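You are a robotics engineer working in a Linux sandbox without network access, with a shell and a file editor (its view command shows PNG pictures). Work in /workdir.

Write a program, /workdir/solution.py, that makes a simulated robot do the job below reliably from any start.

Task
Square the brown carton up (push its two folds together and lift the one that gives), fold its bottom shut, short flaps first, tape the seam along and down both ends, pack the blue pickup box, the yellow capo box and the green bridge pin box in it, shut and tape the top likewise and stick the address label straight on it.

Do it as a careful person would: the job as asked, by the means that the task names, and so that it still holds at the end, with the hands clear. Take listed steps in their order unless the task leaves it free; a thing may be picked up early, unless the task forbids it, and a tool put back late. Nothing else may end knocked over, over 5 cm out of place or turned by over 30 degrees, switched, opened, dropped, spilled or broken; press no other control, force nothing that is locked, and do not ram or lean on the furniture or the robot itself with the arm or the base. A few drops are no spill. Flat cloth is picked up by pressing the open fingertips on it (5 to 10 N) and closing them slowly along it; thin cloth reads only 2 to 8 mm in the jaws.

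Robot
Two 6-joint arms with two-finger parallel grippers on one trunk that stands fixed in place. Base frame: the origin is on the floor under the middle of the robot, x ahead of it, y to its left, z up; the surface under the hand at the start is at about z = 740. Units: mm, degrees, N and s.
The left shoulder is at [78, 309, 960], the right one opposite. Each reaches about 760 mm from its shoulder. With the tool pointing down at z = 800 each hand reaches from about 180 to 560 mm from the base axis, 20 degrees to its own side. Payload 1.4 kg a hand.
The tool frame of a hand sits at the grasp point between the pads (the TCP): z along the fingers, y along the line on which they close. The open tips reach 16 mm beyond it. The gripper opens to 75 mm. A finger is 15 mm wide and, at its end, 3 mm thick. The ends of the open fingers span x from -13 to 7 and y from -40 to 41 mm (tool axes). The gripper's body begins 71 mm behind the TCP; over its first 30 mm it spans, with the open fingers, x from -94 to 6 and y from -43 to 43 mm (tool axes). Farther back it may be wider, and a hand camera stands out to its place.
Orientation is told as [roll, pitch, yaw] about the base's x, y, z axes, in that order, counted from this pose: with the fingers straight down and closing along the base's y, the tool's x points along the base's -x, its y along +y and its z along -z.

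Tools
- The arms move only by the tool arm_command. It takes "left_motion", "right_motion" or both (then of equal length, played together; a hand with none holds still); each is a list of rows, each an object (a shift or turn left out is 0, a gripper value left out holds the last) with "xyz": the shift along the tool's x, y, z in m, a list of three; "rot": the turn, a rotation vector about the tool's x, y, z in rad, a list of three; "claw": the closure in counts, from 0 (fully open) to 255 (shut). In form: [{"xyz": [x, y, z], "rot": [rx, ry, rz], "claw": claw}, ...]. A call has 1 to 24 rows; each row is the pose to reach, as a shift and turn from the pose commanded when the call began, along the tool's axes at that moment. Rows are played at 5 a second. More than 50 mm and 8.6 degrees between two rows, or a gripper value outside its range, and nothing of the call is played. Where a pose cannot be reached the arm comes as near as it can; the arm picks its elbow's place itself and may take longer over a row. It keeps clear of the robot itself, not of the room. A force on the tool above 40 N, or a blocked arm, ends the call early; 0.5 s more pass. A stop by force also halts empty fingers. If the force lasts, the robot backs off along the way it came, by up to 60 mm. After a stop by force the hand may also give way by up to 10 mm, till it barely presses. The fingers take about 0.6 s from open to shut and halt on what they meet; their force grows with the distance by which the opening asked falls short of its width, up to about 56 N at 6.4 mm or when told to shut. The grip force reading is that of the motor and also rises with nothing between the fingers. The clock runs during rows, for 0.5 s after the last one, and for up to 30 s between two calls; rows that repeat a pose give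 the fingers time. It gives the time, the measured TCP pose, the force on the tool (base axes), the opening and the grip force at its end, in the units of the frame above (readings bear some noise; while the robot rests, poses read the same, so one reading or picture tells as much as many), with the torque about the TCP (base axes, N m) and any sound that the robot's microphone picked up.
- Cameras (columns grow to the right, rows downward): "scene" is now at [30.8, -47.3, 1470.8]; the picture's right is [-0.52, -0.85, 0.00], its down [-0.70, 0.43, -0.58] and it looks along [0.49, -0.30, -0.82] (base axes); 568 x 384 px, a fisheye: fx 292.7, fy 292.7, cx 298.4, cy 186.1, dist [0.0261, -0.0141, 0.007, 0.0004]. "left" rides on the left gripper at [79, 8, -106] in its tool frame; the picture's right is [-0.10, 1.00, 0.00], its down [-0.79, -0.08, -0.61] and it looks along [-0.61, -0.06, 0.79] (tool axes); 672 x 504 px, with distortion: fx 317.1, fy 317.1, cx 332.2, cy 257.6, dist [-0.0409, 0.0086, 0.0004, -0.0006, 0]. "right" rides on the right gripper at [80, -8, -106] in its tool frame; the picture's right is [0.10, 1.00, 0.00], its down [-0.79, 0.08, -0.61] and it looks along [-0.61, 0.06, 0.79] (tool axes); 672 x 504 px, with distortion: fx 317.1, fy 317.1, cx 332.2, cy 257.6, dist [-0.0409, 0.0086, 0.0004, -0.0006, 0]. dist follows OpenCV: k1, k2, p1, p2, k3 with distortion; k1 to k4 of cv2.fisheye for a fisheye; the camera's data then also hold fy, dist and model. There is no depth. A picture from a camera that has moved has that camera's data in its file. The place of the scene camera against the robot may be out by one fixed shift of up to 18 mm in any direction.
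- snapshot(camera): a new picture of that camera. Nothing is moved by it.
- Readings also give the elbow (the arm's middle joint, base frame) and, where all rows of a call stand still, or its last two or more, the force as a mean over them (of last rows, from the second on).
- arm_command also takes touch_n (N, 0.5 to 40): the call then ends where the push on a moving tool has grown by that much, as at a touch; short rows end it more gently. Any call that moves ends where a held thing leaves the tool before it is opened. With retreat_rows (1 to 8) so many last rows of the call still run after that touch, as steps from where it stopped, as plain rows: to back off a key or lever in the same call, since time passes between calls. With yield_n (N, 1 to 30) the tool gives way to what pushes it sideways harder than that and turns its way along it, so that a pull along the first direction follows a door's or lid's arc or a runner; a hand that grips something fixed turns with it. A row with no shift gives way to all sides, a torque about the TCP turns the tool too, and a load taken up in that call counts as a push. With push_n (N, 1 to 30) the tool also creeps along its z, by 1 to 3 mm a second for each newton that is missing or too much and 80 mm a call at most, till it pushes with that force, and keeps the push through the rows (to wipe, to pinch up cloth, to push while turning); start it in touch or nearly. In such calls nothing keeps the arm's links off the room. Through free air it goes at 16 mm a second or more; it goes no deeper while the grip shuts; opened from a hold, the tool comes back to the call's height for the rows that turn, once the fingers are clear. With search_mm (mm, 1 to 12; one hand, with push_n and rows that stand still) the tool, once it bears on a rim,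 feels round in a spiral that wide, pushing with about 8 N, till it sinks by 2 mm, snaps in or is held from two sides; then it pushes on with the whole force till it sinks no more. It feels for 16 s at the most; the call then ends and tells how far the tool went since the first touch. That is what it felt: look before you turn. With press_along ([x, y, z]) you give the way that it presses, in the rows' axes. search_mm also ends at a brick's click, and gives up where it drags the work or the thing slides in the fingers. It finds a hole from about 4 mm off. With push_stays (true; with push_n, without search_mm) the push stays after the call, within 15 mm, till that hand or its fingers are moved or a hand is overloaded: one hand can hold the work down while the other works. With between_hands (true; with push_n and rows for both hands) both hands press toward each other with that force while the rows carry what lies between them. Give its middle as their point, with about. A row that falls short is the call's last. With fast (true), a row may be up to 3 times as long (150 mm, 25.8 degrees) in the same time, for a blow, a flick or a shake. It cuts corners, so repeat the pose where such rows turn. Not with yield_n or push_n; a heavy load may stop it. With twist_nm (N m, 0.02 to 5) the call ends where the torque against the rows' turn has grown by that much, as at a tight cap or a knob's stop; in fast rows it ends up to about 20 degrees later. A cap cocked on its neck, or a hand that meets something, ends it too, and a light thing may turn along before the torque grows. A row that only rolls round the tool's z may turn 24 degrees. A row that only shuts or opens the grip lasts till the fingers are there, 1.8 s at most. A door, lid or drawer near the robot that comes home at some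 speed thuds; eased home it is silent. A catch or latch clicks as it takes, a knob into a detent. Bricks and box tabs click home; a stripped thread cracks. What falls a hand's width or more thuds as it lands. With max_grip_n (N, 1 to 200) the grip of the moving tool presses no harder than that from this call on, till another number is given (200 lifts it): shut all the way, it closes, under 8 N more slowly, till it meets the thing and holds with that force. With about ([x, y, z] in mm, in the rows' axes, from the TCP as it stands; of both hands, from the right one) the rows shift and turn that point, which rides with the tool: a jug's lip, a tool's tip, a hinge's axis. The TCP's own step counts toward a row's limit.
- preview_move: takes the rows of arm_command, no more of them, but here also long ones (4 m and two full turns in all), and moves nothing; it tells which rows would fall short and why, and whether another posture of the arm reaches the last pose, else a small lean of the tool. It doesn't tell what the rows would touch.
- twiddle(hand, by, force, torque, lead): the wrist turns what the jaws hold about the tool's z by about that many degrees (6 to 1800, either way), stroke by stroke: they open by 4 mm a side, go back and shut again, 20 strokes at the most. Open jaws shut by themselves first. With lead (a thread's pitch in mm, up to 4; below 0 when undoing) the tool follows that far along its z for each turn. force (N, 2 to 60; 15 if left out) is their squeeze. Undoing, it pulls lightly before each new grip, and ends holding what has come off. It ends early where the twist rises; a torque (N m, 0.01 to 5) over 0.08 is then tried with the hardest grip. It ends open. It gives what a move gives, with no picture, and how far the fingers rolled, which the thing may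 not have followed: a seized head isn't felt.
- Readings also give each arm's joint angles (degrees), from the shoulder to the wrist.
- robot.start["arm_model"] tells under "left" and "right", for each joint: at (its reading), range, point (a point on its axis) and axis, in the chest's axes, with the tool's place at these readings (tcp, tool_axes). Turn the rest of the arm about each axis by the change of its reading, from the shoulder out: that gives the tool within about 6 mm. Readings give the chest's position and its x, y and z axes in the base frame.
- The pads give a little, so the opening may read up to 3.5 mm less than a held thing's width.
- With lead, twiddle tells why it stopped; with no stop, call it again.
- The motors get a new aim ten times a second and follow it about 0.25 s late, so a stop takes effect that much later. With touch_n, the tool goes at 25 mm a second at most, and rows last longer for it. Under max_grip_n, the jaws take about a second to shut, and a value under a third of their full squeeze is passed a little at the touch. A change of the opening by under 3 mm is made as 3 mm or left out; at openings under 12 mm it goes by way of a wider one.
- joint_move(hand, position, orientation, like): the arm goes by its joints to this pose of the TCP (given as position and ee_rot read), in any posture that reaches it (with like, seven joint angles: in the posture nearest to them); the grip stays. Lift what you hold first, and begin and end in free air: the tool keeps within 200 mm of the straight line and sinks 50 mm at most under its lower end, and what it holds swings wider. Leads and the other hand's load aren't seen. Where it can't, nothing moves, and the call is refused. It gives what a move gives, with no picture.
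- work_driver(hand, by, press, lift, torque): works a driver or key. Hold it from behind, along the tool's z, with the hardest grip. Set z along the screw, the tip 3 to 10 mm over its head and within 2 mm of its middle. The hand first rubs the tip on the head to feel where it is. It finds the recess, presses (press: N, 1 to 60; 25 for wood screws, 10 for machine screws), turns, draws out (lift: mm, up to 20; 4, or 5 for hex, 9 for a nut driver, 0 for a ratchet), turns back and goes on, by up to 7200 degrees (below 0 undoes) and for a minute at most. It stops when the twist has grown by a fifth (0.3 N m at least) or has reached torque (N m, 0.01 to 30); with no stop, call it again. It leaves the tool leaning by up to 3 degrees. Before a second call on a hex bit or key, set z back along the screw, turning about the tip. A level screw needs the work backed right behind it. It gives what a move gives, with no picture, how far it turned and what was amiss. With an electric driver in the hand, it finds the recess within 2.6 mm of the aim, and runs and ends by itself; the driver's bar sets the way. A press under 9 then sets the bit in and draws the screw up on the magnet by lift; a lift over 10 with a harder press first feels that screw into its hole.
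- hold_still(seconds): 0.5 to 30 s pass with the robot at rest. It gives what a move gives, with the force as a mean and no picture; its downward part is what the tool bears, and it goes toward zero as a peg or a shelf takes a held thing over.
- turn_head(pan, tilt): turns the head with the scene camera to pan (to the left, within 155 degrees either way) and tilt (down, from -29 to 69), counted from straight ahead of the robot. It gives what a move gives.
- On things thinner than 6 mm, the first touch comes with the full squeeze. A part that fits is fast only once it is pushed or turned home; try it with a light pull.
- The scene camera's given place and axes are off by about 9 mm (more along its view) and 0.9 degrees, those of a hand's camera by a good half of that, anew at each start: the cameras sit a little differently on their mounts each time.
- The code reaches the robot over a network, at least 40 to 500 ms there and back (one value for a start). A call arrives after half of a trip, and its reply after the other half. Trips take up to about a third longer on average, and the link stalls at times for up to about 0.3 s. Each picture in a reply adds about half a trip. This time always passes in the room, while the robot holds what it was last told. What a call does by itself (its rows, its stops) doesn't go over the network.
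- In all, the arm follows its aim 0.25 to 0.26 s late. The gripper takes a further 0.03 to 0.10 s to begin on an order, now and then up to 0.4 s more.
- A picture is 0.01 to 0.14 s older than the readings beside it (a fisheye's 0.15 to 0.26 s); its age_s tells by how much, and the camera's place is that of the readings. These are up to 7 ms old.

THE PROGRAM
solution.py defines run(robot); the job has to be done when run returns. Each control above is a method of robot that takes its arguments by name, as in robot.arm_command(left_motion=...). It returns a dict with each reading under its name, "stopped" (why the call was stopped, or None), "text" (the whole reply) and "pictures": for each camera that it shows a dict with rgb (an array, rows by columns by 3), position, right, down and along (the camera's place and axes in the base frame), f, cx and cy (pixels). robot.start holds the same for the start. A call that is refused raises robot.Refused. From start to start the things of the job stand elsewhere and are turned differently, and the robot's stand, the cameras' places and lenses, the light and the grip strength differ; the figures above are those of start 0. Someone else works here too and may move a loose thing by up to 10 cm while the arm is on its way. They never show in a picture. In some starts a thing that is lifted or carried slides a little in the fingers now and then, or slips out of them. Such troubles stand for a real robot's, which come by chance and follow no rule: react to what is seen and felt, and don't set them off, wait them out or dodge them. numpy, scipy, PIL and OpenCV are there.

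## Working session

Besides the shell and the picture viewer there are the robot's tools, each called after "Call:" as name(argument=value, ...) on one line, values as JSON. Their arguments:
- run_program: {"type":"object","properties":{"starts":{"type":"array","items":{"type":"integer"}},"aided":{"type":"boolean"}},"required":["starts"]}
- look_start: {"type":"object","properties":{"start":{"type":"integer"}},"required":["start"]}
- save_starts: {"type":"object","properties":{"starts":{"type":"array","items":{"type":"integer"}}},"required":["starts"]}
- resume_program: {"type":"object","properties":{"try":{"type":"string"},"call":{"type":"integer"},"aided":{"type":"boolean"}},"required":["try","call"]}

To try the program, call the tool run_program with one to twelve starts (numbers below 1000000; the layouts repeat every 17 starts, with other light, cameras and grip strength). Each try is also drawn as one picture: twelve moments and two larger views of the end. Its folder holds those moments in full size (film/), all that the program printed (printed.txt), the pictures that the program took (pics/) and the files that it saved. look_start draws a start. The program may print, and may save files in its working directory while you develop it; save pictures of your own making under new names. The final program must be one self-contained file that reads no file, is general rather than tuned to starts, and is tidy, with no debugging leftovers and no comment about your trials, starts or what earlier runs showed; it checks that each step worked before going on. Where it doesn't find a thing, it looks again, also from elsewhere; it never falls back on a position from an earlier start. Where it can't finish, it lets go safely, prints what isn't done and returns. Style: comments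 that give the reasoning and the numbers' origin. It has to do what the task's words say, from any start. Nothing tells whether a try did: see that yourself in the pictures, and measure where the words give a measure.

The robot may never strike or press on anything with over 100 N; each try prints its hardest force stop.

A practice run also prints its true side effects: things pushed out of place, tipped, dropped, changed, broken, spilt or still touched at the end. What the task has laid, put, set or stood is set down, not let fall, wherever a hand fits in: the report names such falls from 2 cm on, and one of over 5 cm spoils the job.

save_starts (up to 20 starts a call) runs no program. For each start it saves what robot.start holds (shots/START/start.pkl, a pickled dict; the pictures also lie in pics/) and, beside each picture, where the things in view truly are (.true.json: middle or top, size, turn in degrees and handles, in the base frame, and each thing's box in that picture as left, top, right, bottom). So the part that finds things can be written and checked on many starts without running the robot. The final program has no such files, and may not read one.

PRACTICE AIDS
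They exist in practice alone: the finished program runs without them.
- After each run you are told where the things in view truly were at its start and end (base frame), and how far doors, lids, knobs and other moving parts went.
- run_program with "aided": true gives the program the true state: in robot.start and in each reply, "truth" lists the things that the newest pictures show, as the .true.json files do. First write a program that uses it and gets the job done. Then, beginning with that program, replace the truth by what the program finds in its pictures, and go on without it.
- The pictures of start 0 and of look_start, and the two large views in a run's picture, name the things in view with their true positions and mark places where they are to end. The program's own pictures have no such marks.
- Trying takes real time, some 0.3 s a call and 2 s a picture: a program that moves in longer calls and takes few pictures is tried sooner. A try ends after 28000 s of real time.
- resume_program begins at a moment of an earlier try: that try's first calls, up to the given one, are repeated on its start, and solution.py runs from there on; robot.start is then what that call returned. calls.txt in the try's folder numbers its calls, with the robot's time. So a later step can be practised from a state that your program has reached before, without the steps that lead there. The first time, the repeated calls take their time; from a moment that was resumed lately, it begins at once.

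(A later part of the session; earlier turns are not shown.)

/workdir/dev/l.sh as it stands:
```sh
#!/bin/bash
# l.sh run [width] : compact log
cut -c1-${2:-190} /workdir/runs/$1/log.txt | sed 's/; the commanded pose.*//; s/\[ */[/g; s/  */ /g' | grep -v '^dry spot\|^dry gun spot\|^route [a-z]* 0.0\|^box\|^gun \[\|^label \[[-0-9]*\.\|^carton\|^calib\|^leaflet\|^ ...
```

```bash
cd /workdir; cat dev/devlib.py; cat tmp/tr.py; for s in 18 23 24; do dev/py tmp/tr.py 099_start$s "gun" | cut -c1-170 | tail -22; done
```

```text
import os, time, warnings, base64, traceback
warnings.simplefilter('ignore')
np.set_printoptions(precision=1, suppress=True, linewidth=200)
def I(v): return '[' + ' '.join(f'{x:.0f}' for x in np.round(v) + 0) + ']'
def brief(m, flaps=True):
    return f"{I(m.middle)} y{yaw_of(m.R):.0f} r{m.roll} sq{m.square:.0f} " + ' '.join(f"{k[0][0].upper()}{'BT'[k[1] > 0]}{v:.0f}" for k, v in m.flaps.items() if abs(v) > 2.5 and flaps)
class Dev:
    """development hooks: logging, state saving for resume"""
    def __init__(s):
        s.f = open('log.txt', 'w', buffering=1) if os.path.exists('.link') else None
        s.tr = open('trace.txt', 'w', buffering=1) if s.f else None
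        s.n = 0; s.truth = {}; s.states = {}; s.t0 = time.time(); s.gauge = None; s.job = None; s.seen = None; s.stop_at = None; s.aided = False; s.want = False
    def note(s, *a): print(*a, file=s.f)
    def hook(s, robot):
        dev = s
        class Proxy:
            start = robot.start; Refused = robot.Refused
            def __getattr__(p, name):
                def g(**kw):
                    dev.n += 1; r = getattr(robot, name)(**kw); dev.eat(r); return r
                return g
        s.eat(robot.start); return Proxy()
    def eat(s, r):
        for t in r.get('truth') or []: s.truth[t['name']] = dict(t, n=s.n); s.aided = True
    def moved(s, b, paths):
        r = b.reply
        if s.f: print(s.n, *[f"{a.name[0]} tip {I(a.goal.p + TIP * a.goal.R[:, 2])} err {I(a.pose.p + TIP * a.pose.R[:, 2] - a.goal.p - TIP * a.goal.R[:, 2])} {a.pose.apart(a.goal)[1]:.0f}d want {I(a.goal.force)} F {I(a.force_at(a.pose.p + TIP * a.pose.R[:, 2]))} w{a.width:.0f} lag{a.told.apart(a.chain(a.q)[2])[0]:.0f} |" for a in paths], file=s.tr)
        if r['stopped']: s.note(s.n, 'STOP', r['stopped'][:110])
        extra = [l for l in r['text'].split('\n') if any(w in l for w in ('thud', 'short', 'clear of', 'snap', 'leant'))]
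        if extra: s.note(s.n, 'TEXT', extra)
    def pack(s, job):
        b = job.body; robot, reply = b.robot, b.reply; b.robot = None; b.reply = {k: v for k, v in reply.items() if k not in ('pictures', 'truth')}
        try: return dumps(dict(job=job, gauge=s.gauge, seen=s.seen))
        finally: b.robot, b.reply = robot, reply
    def step(s, job, name):
        s.note(f'== {s.n} {name} #{job.tries[name]} ({time.time() - s.t0:.0f} s)')
        job.tries[name] -= 1; s.states[s.n] = (name, s.pack(job)); job.tries[name] += 1
        if s.f: pickle.dump(s.states, open('states.pkl', 'wb'))
        if s.stop_at and s.stop_at(job, name): raise SystemExit
    def looked(s, b, cam, r):
        c = r['pictures'][cam]; k = 1 if cam == 'scene' else -1
        cv2.imwrite(f'v{s.n:04d}{cam[0]}.jpg', c['rgb'][::k, ::k, ::-1], [1, 90])
        d = dict(c); d['rgb'] = cv2.imencode('.png', c['rgb'])[1]
        pickle.dump(dict(n=s.n, cam=cam, pic=d, truth=r.get('truth'), state=s.pack(s.job)), open(f'q{s.n:04d}.pkl', 'wb'))
    def chose(s, what, e, score):
        if e == -np.inf: return s.note('choose', what, 'NONE')
        shape, st, ans = s.best; txt = ''
        if e < 0.3:
            k = int(np.argmin([ease(shape, [x]) for x in st])); txt = f'station {k}/{len(st)} ' + why(st[k][1], shape, st[k][0])
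        s.note('choose', what, round(e, 2), [x for x in ans if np.isscalar(x)] if isinstance(ans, tuple) else ans, txt)
    def surveyed(s, job, error):
        s.note('survey dz', error[2].round(1), 'front', job.front, 'border', job.border, 'leaflet', I(job.leaflet.p), 'gun', job.gun and I(job.gun.p), 'label', job.label and I(job.label.p), list(job.boxes))
        if not s.aided: return
        pairs = [(b.p, s.truth[k]['centre']) for k, b in job.boxes.items() if k in s.truth] + [(job.carton.wall('front').p, s.truth['brown carton']['centre'])]
        if job.gun and 'red tape gun' in s.truth: pairs.append((job.gun.p + job.gun.R @ [-141.5, 50.3, 1], s.truth['red tape gun']['centre']))
        a, t = np.array(pairs, float).transpose(1, 0, 2); a0, t0 = a.mean(0), t.mean(0); a, t = a - a0, t - t0
        R = rot_z(atan2d((t[:, 0] * a[:, 1] - t[:, 1] * a[:, 0]).sum(), (t[:, :2] * a[:, :2]).sum())); s.gauge = (R, (a0 - R @ t0) * [1, 1, 0])
        s.note('gauge', (a0 - t0).round(1), round(yaw_of(R), 2), 'res', abs(a - t @ R.T).max(0).round(1))
    def at(s, p): return s.gauge[0] @ np.array(p, float) + s.gauge[1]
    def true_carton(s, like):
        """the carton as the truth has it, in the calibration's frame"""
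        fresh = {k[13:]: t for k, t in s.truth.items() if k.startswith('brown carton') and t['n'] >= s.n - 2}
        if len(fresh) < 3: return None
        old = s.seen or like
        a = next((t['now'] if k != 'back wall' else 180 - t['now'] for k, t in fresh.items() if k.endswith('wall')), old.square)
        flaps = {**old.flaps, **{(k.split()[0], 1 if 'top' in k else -1): t['now'] for k, t in fresh.items() if k.endswith('flap')}}
        def res(x, R):
            m = Carton(x[:3], turn(x[3:]) @ R, a, flaps)
            r = [(m.wall(k.split()[0] if k else 'front') if not k.endswith('flap') else m.flap(k.split()[0], 1 if 'top' in k else -1)).p - s.at(t['centre']) for k, t in fresh.items() if k != 'inside']
            return np.r_[np.ravel(r), x[3:] * 1e-3]
        f, R = min(((least_squares(res, np.r_[c.p, 0, 0, 0], args=(c.R,)), c.R) for c in (like, old)), key=lambda r: r[0].cost)
        m = s.seen = Carton(f.x[:3], turn(f.x[3:]) @ R, a, flaps); m.fresh = [k for k in fresh if k.endswith('flap')]; return m
    def watched(s, job, what, arm=None):
        if arm: return s.note('     ', s.n, what, *[f'{a.name[0]} err {I(a.pose.p - a.goal.p)} F {I(a.force_at(a.pose.p + TIP * a.pose.R[:, 2]))}' for a in job.body.arms if a is arm or a.goal.force.any()])
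        c = job.carton; txt = ''
        if s.gauge:
            def off(name, p):
                t = s.truth.get(name); return I(p - s.at(t['centre'])) if t and t['n'] >= s.n - 2 else None
            if what in ('watch', 'close'):
                m = s.true_carton(c)
                if m:
                    bad = [f"{k[0][0].upper()}{'BT'[k[1] > 0]}{v:.0f}" for k, v in m.flaps.items() if abs(v - c.flaps[k]) > 5 and f"{k[0]} {'top' if k[1] > 0 else 'bottom'} flap" in m.fresh]
                    txt = f'| err {I(c.middle - m.middle)} {I(turn_of(c.R @ m.R.T))} sq{c.square - m.square:.0f} ' + ('TRUE ' + ' '.join(bad) if bad else '')
            elif what == 'gun': txt = f"gun err {off('red tape gun', job.gun.p + job.gun.R @ [-141.5, 50.3, 1])}"
            elif what == 'label': txt = f"label err {off('address label', job.label.p)}"
            elif what in job.boxes or what in job.packed:
                t = s.truth.get(what); txt = f'err {off(what, {**job.boxes, **job.contents()}[what].p)}'
                if what in job.packed and t: txt += f" in carton {I((s.at(t['centre']) - c.middle) @ c.R)} yaw {t['yaw'] - yaw_of(c.R):.0f} tilt {t['tilt']} age {s.n - t['n']}"
        s.note('  ', s.n, what, brief(c) if what in ('watch', 'close') else '', txt)
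    def peek(s, job, what):
        if not (s.f and s.aided and s.peeking): return
        job.body.look('scene'); w = [t['now'] if 'back' not in k else 180 - t['now'] for k, t in s.truth.items() if k.startswith('brown carton') and k.endswith('wall') and 'now' in t and t['n'] == s.n]
        s.note('      peek', s.n, what, w[:1], *[I(a.force_at(a.pose.p + TIP * a.pose.R[:, 2])) for a in job.body.arms])
    peeking = False
    def opening(s, job, push, most): pass
    def rolled(s, job, step):
        R = job.right; e = (R.pose.p + R.pose.R @ job.held.p - R.goal.p - R.goal.R @ job.held.p); w = job.carton.way
        s.note('     ', s.n, 'roll', I(step), 'err', I([e @ w, e @ np.cross(w, Z), e[2]]), 'w', R.width, 'L', I(job.left.pose.p - job.left.goal.p), len(job.body.heard))
    def in_hand(s, job, what):
        job.glance(job.right) if what != 'label' else job.glance(job.left, job.right)
        t = s.truth.get('red tape gun'); R = job.right.pose
        if what == 'label' or not s.gauge or not t or t['n'] < s.n - 1: return s.note('  ', s.n, 'in hand', what, s.truth.get('address label') if what == 'label' else '')
        G = Pose(R.p + R.R @ job.held.p, R.R @ job.held.R)
        s.note('  ', s.n, 'in hand', what, 'centre', I((s.at(t['centre']) - G.p) @ G.R - [-141.5, 50.3, 1]), 'handle', I((s.at(t['handles'][0]) - G.p) @ G.R - [-235, 32, 1]), 'tilt', t['tilt'], round(np.degrees(np.arccos(G.R[2, 2]))), 'w', job.right.width)
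def dumps(o):
    import io
    class P(pickle.Pickler):
        def reducer_override(p, x):
            if type(x).__name__ in ('Job', 'Body', 'Arm', 'Pose', 'Block', 'Carton'): return dict, (), None, None, iter([('__class', type(x).__name__), *x.__dict__.items()])
            return NotImplemented
    f = io.BytesIO(); P(f).dump(o); return f.getvalue()
def loads(b):
    done = {}
    def conv(x):
        if id(x) in done: return done[id(x)]
        if isinstance(x, dict) and '__class' in x:
            o = done[id(x)] = object.__new__(globals()[x['__class']]); o.__dict__.update(dict(eases={}, stuck=None, smoothed=False) if x['__class'] == 'Job' else {}); o.__dict__.update({k: conv(v) for k, v in x.items() if k != '__class'}); return o
        if type(x) is dict: return {k: conv(v) for k, v in x.items()}
        if type(x) in (list, tuple): return type(x)(map(conv, x))
        return x
    raw = pickle.loads(b); return conv(raw)
def why(obs,shape,pose):
    points, radii, room = shape.spheres(pose)
    gap = obs.gaps(points)-radii-shape.want
    b,k=np.unravel_index(gap.argmin(),gap.shape)
    o=f'room {shape.arm.room(pose):.0f} q{I(shape.arm.joints_for(pose))} gap {gap.min():.0f} to {b} {I(obs.p[b])} by {I(shape.balls[k]) if k<len(shape.balls) else k-len(shape.balls)}'
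    told=shape.spheres(pose,True)[0]; deck=(obs.gaps(told,slice(1,2))[0]-np.where(radii==LENS,28,13)-radii).min()
    if deck<5: o+=f' deck {deck:.0f}'
    if obs.other:
        for t in (False,True):
            p,_,room=shape.spheres(pose,t); m,r,its=obs.other[t]; d=cdist(p,m)-r-radii[:,None]-np.maximum(room[:,None],its)
            o+=f' other{int(t)} {d.min():.0f}'
    return o
def overlay(scale=2, most=3, pad=25):
    """crops of the last fit: green = matched, red = not; big = rim"""
    outlines, own, ok, sd = DEV.fitted; ims = []; k = 0; order = np.argsort([-len(o.block) for o in outlines])[:most]
    for i, o in enumerate(outlines):
        good = ok[k:k + len(o.block)]; k += len(o.block)
        if i not in order: continue
        lo = np.maximum(o.pixels.min(0) - pad, 0).astype(int); hi = (o.pixels.max(0) + pad).astype(int)
        im = o.view.rgb[lo[1]:hi[1], lo[0]:hi[0]]; s = min(440 / im.shape[1], 330 / im.shape[0]); im = cv2.resize(im, None, fx=s, fy=s, interpolation=cv2.INTER_CUBIC)
        for p, g, r in zip((o.pixels - lo + .5) * s - .5, good, o.rim): cv2.circle(im, tuple((p * 16).astype(int)), 24 if r else 10, (0, 255, 0) if g else (255, 0, 0), -1, cv2.LINE_AA, 4)
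        if o.view.arm: im = im[::-1, ::-1]
        t = np.zeros((330, 440, 3), np.uint8); t[:im.shape[0], :im.shape[1]] = im[:330, :440]; ims.append(t)
    return np.hstack(ims + [np.zeros((330, 440, 3), np.uint8)] * (most - len(ims)))[..., ::-1]
RESUME = None
DEV = Dev()
def dev_job(robot):
    robot = DEV.hook(robot)
    if RESUME:
        d = loads(base64.b64decode(RESUME[1])); job = DEV.job = d['job']; DEV.n, DEV.gauge, DEV.seen = RESUME[0], d['gauge'], d['seen']
        job.body.robot = robot; job.body.take(robot.start)
    else:
        job = DEV.job = Job(robot); job.survey()
    return job
def dev_run(robot, stop_at=None):
    DEV.stop_at = stop_at
    try:
        job = dev_job(robot); left = job.work(); DEV.note('END', left, DEV.n, round(time.time() - DEV.t0), 'clock', job.body.reply['clock']); print('END', left)
        t = DEV.truth.get('address label')
        if t and DEV.gauge: DEV.note('label', I((DEV.at(t['centre']) - job.carton.middle) @ job.carton.R), 'yaw', t['yaw'] - yaw_of(job.carton.R), t['tilt'], t['size'])
    except SystemExit: DEV.note('END stop')
    except Exception: DEV.note('END crash', traceback.format_exc()); print('crash')
import sys,glob,pickle
run,name=sys.argv[1],sys.argv[2]; last=None
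for f in sorted(glob.glob(f'/workdir/runs/{run}/q*.pkl')):
    d=pickle.load(open(f,'rb'))
    for t in d['truth'] or []:
        if t['name']==name:
            cur=([round(x) for x in t['centre']],round(t.get('yaw',0)),t.get('tilt'))
            if cur!=last: print(d['n'],cur); last=cur
```

View /workdir/runs/099_start24/film.png

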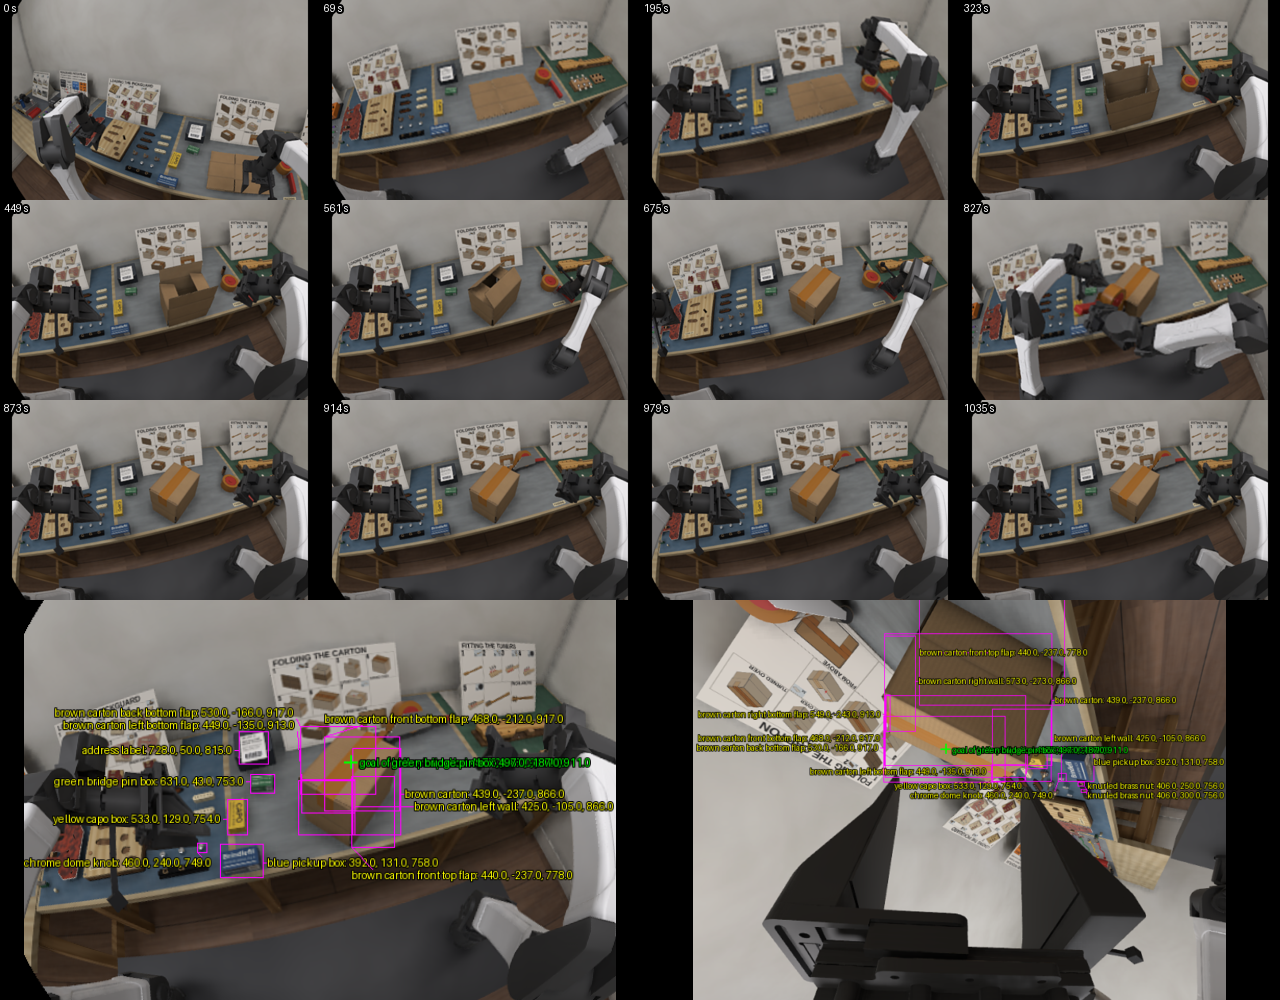

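```bash
cd /workdir; dev/l.sh 099_start24 170 | sed -n '72,148p'; for s in 18 23 24; do echo $s; dev/py tmp/tr.py 099_start$s "red tape gun" | cut -c1-170 | tail -12; done
```

```text
 304 in hand taken centre [1 1 -4] handle [1 2 -4] tilt 0 0 w 21.9
 held [0.2 -1.2 1.9 1.6] 0.88
 310 in hand upright centre [3 -3 2] handle [3 -2 2] tilt 92 91 w 21.9
 313 close [481 -182 869] y-55 r270 sq88 FB44 RB85 BB41 LB87 | err [1 0 3] [0 0 0] sq0 
 319 shut l err [-2 0 -4] F [1 -1 -12]
 held [0. -0.3 -0.1 -0.1] 0.88
 327 roll [-182 -5 2] err [0 1 1] w 21.9 L [-2 0 -4] 0
 328 roll [-144 -5 6] err [3 0 -3] w 21.9 L [-3 -2 -4] 2
 329 roll [-104 0 0 12] err [-2 3 2] w 21.9 L [-2 -1 -4] 2
 held [0.2 0. -0.3 -0.3] 0.86
 335 roll [-104 0 2] err [3 -2 -1] w 21.9 L [-2 -1 -4] 3
 336 roll [-10 0 7] err [-11 -1 0] w 21.9 L [-2 -1 -4] 5
 held [-0.1 -0.1 0.2 0.2] 0.88
 341 roll [104 35 7] err [-7 -4 0] w 21.9 L [-3 0 1] 11
 342 roll [104 46 0 5] err [-1 -2 0] w 21.9 L [-3 0 1] 11
 held [0.3 -0. -0.9 -0.7] 0.86
 347 roll [104 46 2] err [1 1 1] w 21.9 L [-3 0 1] 11
 355 roll [147 46 0 6] err [1 0 2] w 21.9 L [-1 1 -5] 11
 held [-0.1 -0.1 0.7 0.5] 0.91
 359 roll [147 46 2] err [0 1 -1] w 21.9 L [-1 1 -5] 11
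 360 roll [187 46 5] err [-1 3 6] w 21.9 L [0 2 -5] 13
361 TEXT ['heard: snap']
 361 roll [187 33 5] err [-6 3 8] w 21.9 L [0 1 -5] 14
 362 roll [187 44 0 8] err [-1 -2 -5] w 21.9 L [0 1 -5] 14
 held [0.2 -0.4 -0.5 -0.5] 0.85
 held [-0.2 -0. 0.9 0.7] 0.78
 374 in hand back centre [0 3 -5] handle [0 4 -7] tilt 1 0 w 21.9
 385 watch [487 -183 867] y-52 r270 sq86 FB83 RB88 BB90 LB92 | err [1 0 1] [0 0 0] sq-1 TRUE FB90
 tape 6 1
 tape 42 42
 tape 6 6
tape [0.17, 1.0, 1.0] Counter({'rip': 13, 'snap': 1})
 391 watch [487 -183 866] y-52 r270 sq88 FB82 RB87 BB89 LB92 | err [1 0 0] [0 0 0] sq0 TRUE FB90
== 391 tape the bottom #2 (844 s)
 395 gun gun err [0 -3 4]
seize gun 21.8 52.0
 406 in hand taken centre [2 0 -5] handle [1 0 -5] tilt 0 0 w 21.8
 held [1.3 -1. -0.2 1.4] 0.89
 412 in hand upright centre [3 -3 1] handle [2 -4 2] tilt 91 91 w 21.8
 415 close [485 -181 870] y-52 r270 sq87 FB82 RB84 BB87 LB92 | err [-1 3 4] [0 0 0] sq-1 TRUE FB90
 426 shut l err [-8 9 -4] F [2 -3 -15]
 held [0.1 -0.3 0. 0. ] 0.85
 432 roll [-182 -5 2] err [-8 1 3] w 21.8 L [-7 9 -4] 15
 433 roll [-182 -5 2] err [-1 1 6] w 21.8 L [-7 9 -4] 15
 434 roll [-144 -5 6] err [3 -2 -2] w 21.8 L [-7 9 -4] 16
 435 roll [-104 0 0 12] err [2 0 3] w 21.8 L [-7 9 -4] 16
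 held [-0.1 0. 0.1 0.1] 0.88
 440 roll [-104 0 2] err [0 -1 -2] w 21.8 L [-7 9 -4] 17
 441 roll [-10 0 7] err [-12 0 0] w 21.8 L [-7 9 -4] 19
 held [0.1 -0.1 -0.3 -0.2] 0.86
 446 roll [104 35 7] err [-9 -4 0] w 21.8 L [-1 1 0] 25
 447 roll [104 46 0 5] err [-1 0 1] w 21.8 L [-1 1 0] 25
 held [-0.2 -0.1 0.2 0.2] 0.85
 450 roll [104 46 2] err [-1 -2 1] w 21.8 L [-1 1 0] 25
 456 roll [147 46 0 6] err [-1 -1 2] w 21.8 L [-4 4 -5] 25
 held [0.3 -0. -0.6 -0.5] 0.89
 463 roll [147 46 2] err [0 1 3] w 21.8 L [-4 4 -5] 25
 464 roll [187 46 5] err [-6 2 9] w 21.8 L [-3 4 -5] 27
465 TEXT ['heard: snap']
 465 roll [187 33 5] err [-5 4 11] w 21.8 L [-3 4 -5] 28
 466 roll [187 44 0 8] err [1 -1 -3] w 21.8 L [-3 3 -5] 28
 held [0.3 -0.5 0.1 0. ] 0.85
 held [-0.2 0. 0.4 0.4] 0.74
 478 in hand back centre [0 3 -5] handle [0 4 -7] tilt 1 0 w 21.8
 489 watch [497 -187 867] y-49 r270 sq86 FB83 RB87 BB92 LB92 | err [1 0 1] [0 0 0] sq-1 TRUE FB90
 tape 6 1
 tape 42 42
 tape 6 6
tape [0.17, 1.0, 1.0] Counter({'rip': 26, 'snap': 2})
 495 watch [498 -188 866] y-49 r270 sq87 FB83 RB87 BB87 LB92 | err [1 0 0] [0 0 0] sq-0 TRUE FB90
== 495 tape the bottom #3 (1005 s)
 499 gun gun err [-1 -2 4]
seize gun 21.9 52.4
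 508 in hand taken centre [1 -1 -4] handle [1 1 -3] tilt 0 0 w 21.9
510 STOP stopped in row 13 (right hand): the held thing left the tool
510 TEXT ['heard: thud']
510 TROUBLE stopped in row 13 (right hand): the held thing left the tool
18
747 ([356, -634, 769], 13, 0)
781 ([533, -429, 927], 97, 92)
785 ([532, -429, 927], 98, 92)
799 ([514, -393, 930], 104, 91)
808 ([492, -356, 1015], -15, 91)
818 ([445, -281, 1001], -38, 91)
822 ([328, -78, 995], -57, 91)
827 ([314, -54, 962], -58, 90)
837 ([315, -57, 1030], -58, 91)
840 ([355, -636, 836], 12, 1)
844 ([355, -632, 807], 13, 1)
855 ([355, -634, 769], 13, 0)
23
25 ([457, -506, 769], 2, 0)
65 ([430, -517, 769], 25, 0)
320 ([611, -522, 769], 95, 0)
24
414 ([634, -368, 997], 112, 91)
428 ([607, -337, 1003], 123, 90)
436 ([582, -308, 1088], 9, 90)
444 ([529, -241, 1074], -38, 91)
448 ([383, -55, 1068], -50, 91)
457 ([366, -34, 1037], -51, 91)
470 ([370, -37, 1106], -48, 91)
473 ([490, -582, 839], 18, 1)
477 ([490, -578, 806], 18, 1)
498 ([491, -580, 769], 18, 0)
507 ([492, -582, 769], 18, 0)
529 ([751, -508, 787], 96, 127)
```

```bash
cd /workdir; dev/l.sh 099_start23 250 | sed -n '81,130p'; grep -n "^30[0-6] " runs/099_start23/trace.txt; grep -n "^7\(2[5-9]\|3[0-3]\) " runs/099_start18/trace.txt;  grep -n "^5\(0[5-9]\|1[0-2]\) " runs/099_start24/trace.txt
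```

```text
== 347 tape the bottom #2 (764 s)
route right -197.6 87 [13. -336.] [117, 126, 119, 109, 101, 95, 89, 84, 80, 76, 74, 73, 67, 61, 57, 53, 50, 48, 47, 47, 47, 47, 48, 33, 17, -1, -21, -41, -55, -50, -43, -34, -24, -11, -16, -25, -21, -19, -21, -24, -19, -8, 13, 16, -6, -62, -102, -1
348 TROUBLE no free way for the right arm
 362 watch [421 -223 868] y-60 r270 sq87 FB43 RB87 BB42 LB88 | err [1 0 2] [0 0 0] sq-0 
== 362 tape the bottom #3 (799 s)
route right -198.3 86 [13. -335.] [117, 126, 119, 109, 101, 94, 88, 83, 79, 76, 73, 72, 66, 61, 56, 53, 50, 48, 47, 46, 46, 46, 47, 33, 17, -1, -21, -41, -55, -49, -42, -34, -23, -11, -15, -24, -21, -19, -20, -23, -19, -8, 12, 15, -10, -65, -105, -
363 TROUBLE no free way for the right arm
 377 watch [421 -223 868] y-60 r270 sq87 FB41 RB87 BB42 LB88 | err [1 0 1] [0 0 0] sq-0 
== 377 tape the bottom #4 (830 s)
route right -198.0 86 [13. -335.] [117, 126, 117, 107, 99, 92, 86, 81, 76, 73, 71, 69, 64, 58, 54, 50, 48, 46, 45, 45, 45, 46, 47, 33, 17, -1, -21, -41, -55, -50, -42, -34, -24, -15, -17, -28, -24, -22, -24, -26, -21, -7, 16, 18, -10, -65, -105, -1
378 TROUBLE no free way for the right arm
 392 watch [422 -223 868] y-60 r270 sq87 FB41 RB87 BB42 LB88 | err [2 0 2] [0 0 0] sq-0 
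END tape the bottom 392 862 clock 708.2
label [-176 53 336] yaw -30.132362668697844 0 [76.0, 114.0, 0.0]
214:300 r tip [395 -552 753] err [-1 0 0] 0d want [0 0 0] F [0 0 -1] w60 lag7 |
215:301 r tip [395 -552 753] err [-1 1 -1] 0d want [0 0 0] F [0 0 -1] w22 lag5 |
216:304 r tip [395 -552 833] err [2 0 -2] 1d want [0 0 0] F [0 0 0] w22 lag30 |
217:305 r tip [553 -404 1045] err [7 -72 17] 30d want [0 0 0] F [1 0 -2] w0 lag19 |
218:306 l tip [292 117 1076] err [0 0 0] 0d want [0 0 0] F [0 0 0] w29 lag0 |
520:725 r tip [326 -643 820] err [0 1 -1] 0d want [0 0 0] F [0 0 0] w60 lag10 |
521:726 r tip [326 -643 820] err [0 -1 0] 0d want [0 0 0] F [0 0 0] w60 lag11 |
522:727 r tip [326 -643 750] err [0 -1 2] 0d want [0 0 0] F [0 0 -1] w60 lag8 |
523:728 r tip [326 -643 750] err [-1 0 0] 0d want [0 0 0] F [0 0 0] w22 lag6 |
524:731 r tip [326 -643 830] err [10 -9 -7] 3d want [0 0 0] F [-4 3 2] w0 lag33 |
525:732 l tip [292 118 1073] err [0 0 0] 0d want [0 0 0] F [0 0 0] w30 lag0 |
526:733 r tip [335 -652 822] err [0 1 -1] 0d want [0 0 0] F [0 0 1] w0 lag1 |
364:505 r tip [455 -609 751] err [0 0 -1] 0d want [0 0 0] F [0 0 -1] w60 lag5 |
365:506 r tip [455 -609 751] err [1 1 0] 0d want [0 0 0] F [0 0 -1] w22 lag4 |
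366:509 r tip [455 -609 831] err [1 2 -5] 1d want [0 0 0] F [0 0 1] w22 lag37 |
367:510 r tip [661 -341 1045] err [-86 -200 -33] 114d want [0 0 0] F [20 9 -6] w0 lag145 |
368:511 l tip [291 117 1070] err [0 0 0] 0d want [0 0 0] F [0 0 0] w0 lag0 |
369:512 r tip [574 -542 1011] err [-1 -1 -1] 0d want [0 0 0] F [0 0 0] w0 lag1 |
```

```bash
cd /workdir; for d in runs/099_start* runs/095_start* runs/091_start*; do echo "-- $d"; grep -h "TROUBLE\|thud" $d/log.txt | cut -c1-130 | sed 's/; the commanded pose.*//' | uniq -f1 | head -8; done; dev/l.sh 099_start18 170 | sed -n '114,160p'
```

```text
-- runs/099_start18
731 TROUBLE stopped in row 7 (right hand): the held thing left the tool
748 TROUBLE no way to drag the gun
-- runs/099_start19
-- runs/099_start21
-- runs/099_start22
-- runs/099_start23
167 TROUBLE the carton is not where it was
305 TROUBLE stopped in row 24 (right hand): the held thing left the tool
321 TROUBLE no way to drag the gun
348 TROUBLE no free way for the right arm
-- runs/099_start24
83 TROUBLE stopped in row 2 (right hand): the force on the tool passed its limit at 40 N (the readings are from after the stop); t
510 TEXT ['heard: thud']
510 TROUBLE stopped in row 13 (right hand): the held thing left the tool
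530 TROUBLE the gun is not where it was
-- runs/099_start25
-- runs/099_start26
81 TROUBLE stopped in row 3 (right hand): the force on the tool passed its limit at 40 N (the readings are from after the stop); t
116 TROUBLE stopped in row 3 (right hand): the force on the tool passed its limit at 40 N (the readings are from after the stop); 
596 TROUBLE the right arm cannot reach
-- runs/099_start27
238 TROUBLE stopped in row 21 (left hand): the arm was blocked
574 TROUBLE the left hand has no proper hold of the green bridge pin box
589 TROUBLE no way to move the green bridge pin box
-- runs/099_start30
-- runs/099_start31
687 TROUBLE the left arm cannot reach
-- runs/099_start32
-- runs/095_start0
789 TROUBLE stopped in row 3 (left hand): the arm was blocked (hand on something outside)
-- runs/095_start1
434 TROUBLE an arm fell short
-- runs/095_start10
287 TROUBLE stopped in row 2 (left hand): the arm was blocked (hand on something outside)
405 TROUBLE stopped in row 1 (left hand): the arm was blocked (hand on something outside)
411 TROUBLE an arm fell short
484 TROUBLE stopped in row 3 (left hand): the arm was blocked (hand on something outside)
-- runs/095_start12
-- runs/095_start3
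306 TROUBLE stopped in row 17 (left hand): the arm was blocked (hand on something outside)
491 TROUBLE stopped in row 12 (right hand): the force on the tool passed its limit at 40 N (the readings are from after the stop);
514 TROUBLE the blue pickup box is not where it was
870 TROUBLE stopped in row 1 (left hand): the arm was blocked (hand on something outside)
943 TROUBLE stopped in row 3 (left hand): the arm was blocked (hand on something outside)
-- runs/095_start7
193 TROUBLE the left arm cannot reach
353 TROUBLE stopped in row 17 (left hand): the arm was blocked (hand on something outside)
442 TROUBLE stopped in row 12 (left hand): the arm was blocked
536 TROUBLE stopped in row 13 (left hand): the arm was blocked (hand on something outside)
-- runs/095_start8
801 TROUBLE the label is not where it was
-- runs/095_start9
361 TROUBLE an arm fell short
-- runs/091_start0
68 TROUBLE the carton does not open
-- runs/091_start11
70 TROUBLE stopped in row 24 (left hand): the force on the tool passed its limit at 40 N (the readings are from after the stop); t
87 TROUBLE the carton is not to be seen
-- runs/091_start2
599 TROUBLE stopped in row 5 (right hand): the held thing left the tool
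== 432 pack the blue pickup box #1 (863 s)
choose pack the blue pickup box NONE
dry left (0, -8, 180) [320. -30. 779.5]
 437 blue pickup box err [-1 0 2]
seize blue pickup box 52.7 27.7
above [0.1 -0.6 -0. ]
down [-0.3 -0.5 6. ]
 459 watch [407 -224 792] y-82 r90 sq88 FB90 RB90 BB90 LB90 | err [2 2 0] [0 0 0] sq0 
== 459 pack the blue pickup box #2 (898 s)
 462 blue pickup box err [0 0 -1]
seize blue pickup box 51.9 29.1
 473 close [407 -228 792] y-83 r90 sq88 FB90 RB90 BB90 BT3 LB90 | err [2 -2 0] [0 0 0] sq0 
above [-1.6 1.6 -0.3]
down [-0.3 0.1 0.1]
 490 close [406 -226 793] y-83 r90 sq88 FB90 RB90 BB90 BT3 LB90 | err [1 0 0] [0 0 0] sq1 
 490 blue pickup box err [0 0 -2] in carton [3 -28 -2] yaw -0 tilt 0 age 0
 494 watch [407 -225 792] y-83 r90 sq88 FB90 RB90 BB90 LB90 | err [2 0 -1] [0 0 0] sq0 
== 494 make room #1 (941 s)
 497 close [406 -226 793] y-83 r90 sq88 FB90 RB90 BB90 BT3 LB90 | err [1 0 0] [0 0 0] sq1 
 497 blue pickup box err [0 1 -3] in carton [3 -28 -3] yaw -0 tilt 0 age 0
 503 close [405 -226 792] y-83 r90 sq88 FB90 RB90 BB90 BT3 LB90 | err [1 0 0] [0 0 0] sq1 
 503 blue pickup box err [0 -1 -3] in carton [6 -27 49] yaw 1 tilt 0 age 0
 507 watch [406 -225 792] y-82 r90 sq88 FB90 RB90 BB90 LB90 | err [2 0 -1] [0 0 0] sq0 
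== 507 pack the yellow capo box #1 (960 s)
 511 yellow capo box err [-2 0 2]
seize yellow capo box 47.1 28.2
 521 close [405 -226 792] y-83 r90 sq89 FB90 RB90 BB90 BT3 LB90 | err [1 0 -1] [0 0 0] sq1 
above [-0.8 0.3 0.7]
down [-0.3 0.4 3.2]
 532 close [402 -226 793] y-83 r90 sq88 FB90 RB90 BB90 BT3 LB90 | err [1 0 0] [0 0 0] sq1 
 532 yellow capo box err [0 2 2] in carton [-2 -32 -15] yaw 180 tilt 0 age 0
 537 watch [402 -225 792] y-83 r90 sq88 FB90 RB90 BB90 LB90 | err [1 1 0] [0 0 0] sq0 
== 537 pack the green bridge pin box #1 (1000 s)
choose pack the green bridge pin box NONE
dry left (-20, 0, 180) [324.7 -7.3 768.1]
 540 green bridge pin box err [1 0 -2]
seize green bridge pin box 40.6 26.7
above [-1.3 -0.3 -0.2]
down [-1.8 -0.2 3.4]
 555 watch [403 -225 792] y-82 r90 sq88 FB90 RB90 BB90 LB90 | err [2 1 0] [0 0 0] sq0 
== 555 pack the green bridge pin box #2 (1025 s)
 558 green bridge pin box err [-1 0 -1]
seize green bridge pin box 40.7 28.2
 567 close [403 -229 793] y-83 r90 sq87 FB90 RB90 BB90 BT3 LB90 | err [2 -2 0] [0 0 0] sq0 
above [-1. -0.3 0. ]
down [-1.2 -0.3 -0.7]
 577 close [403 -228 793] y-83 r90 sq88 FB90 RB90 BB90 BT3 LB90 | err [1 -2 0] [0 0 0] sq0 
```

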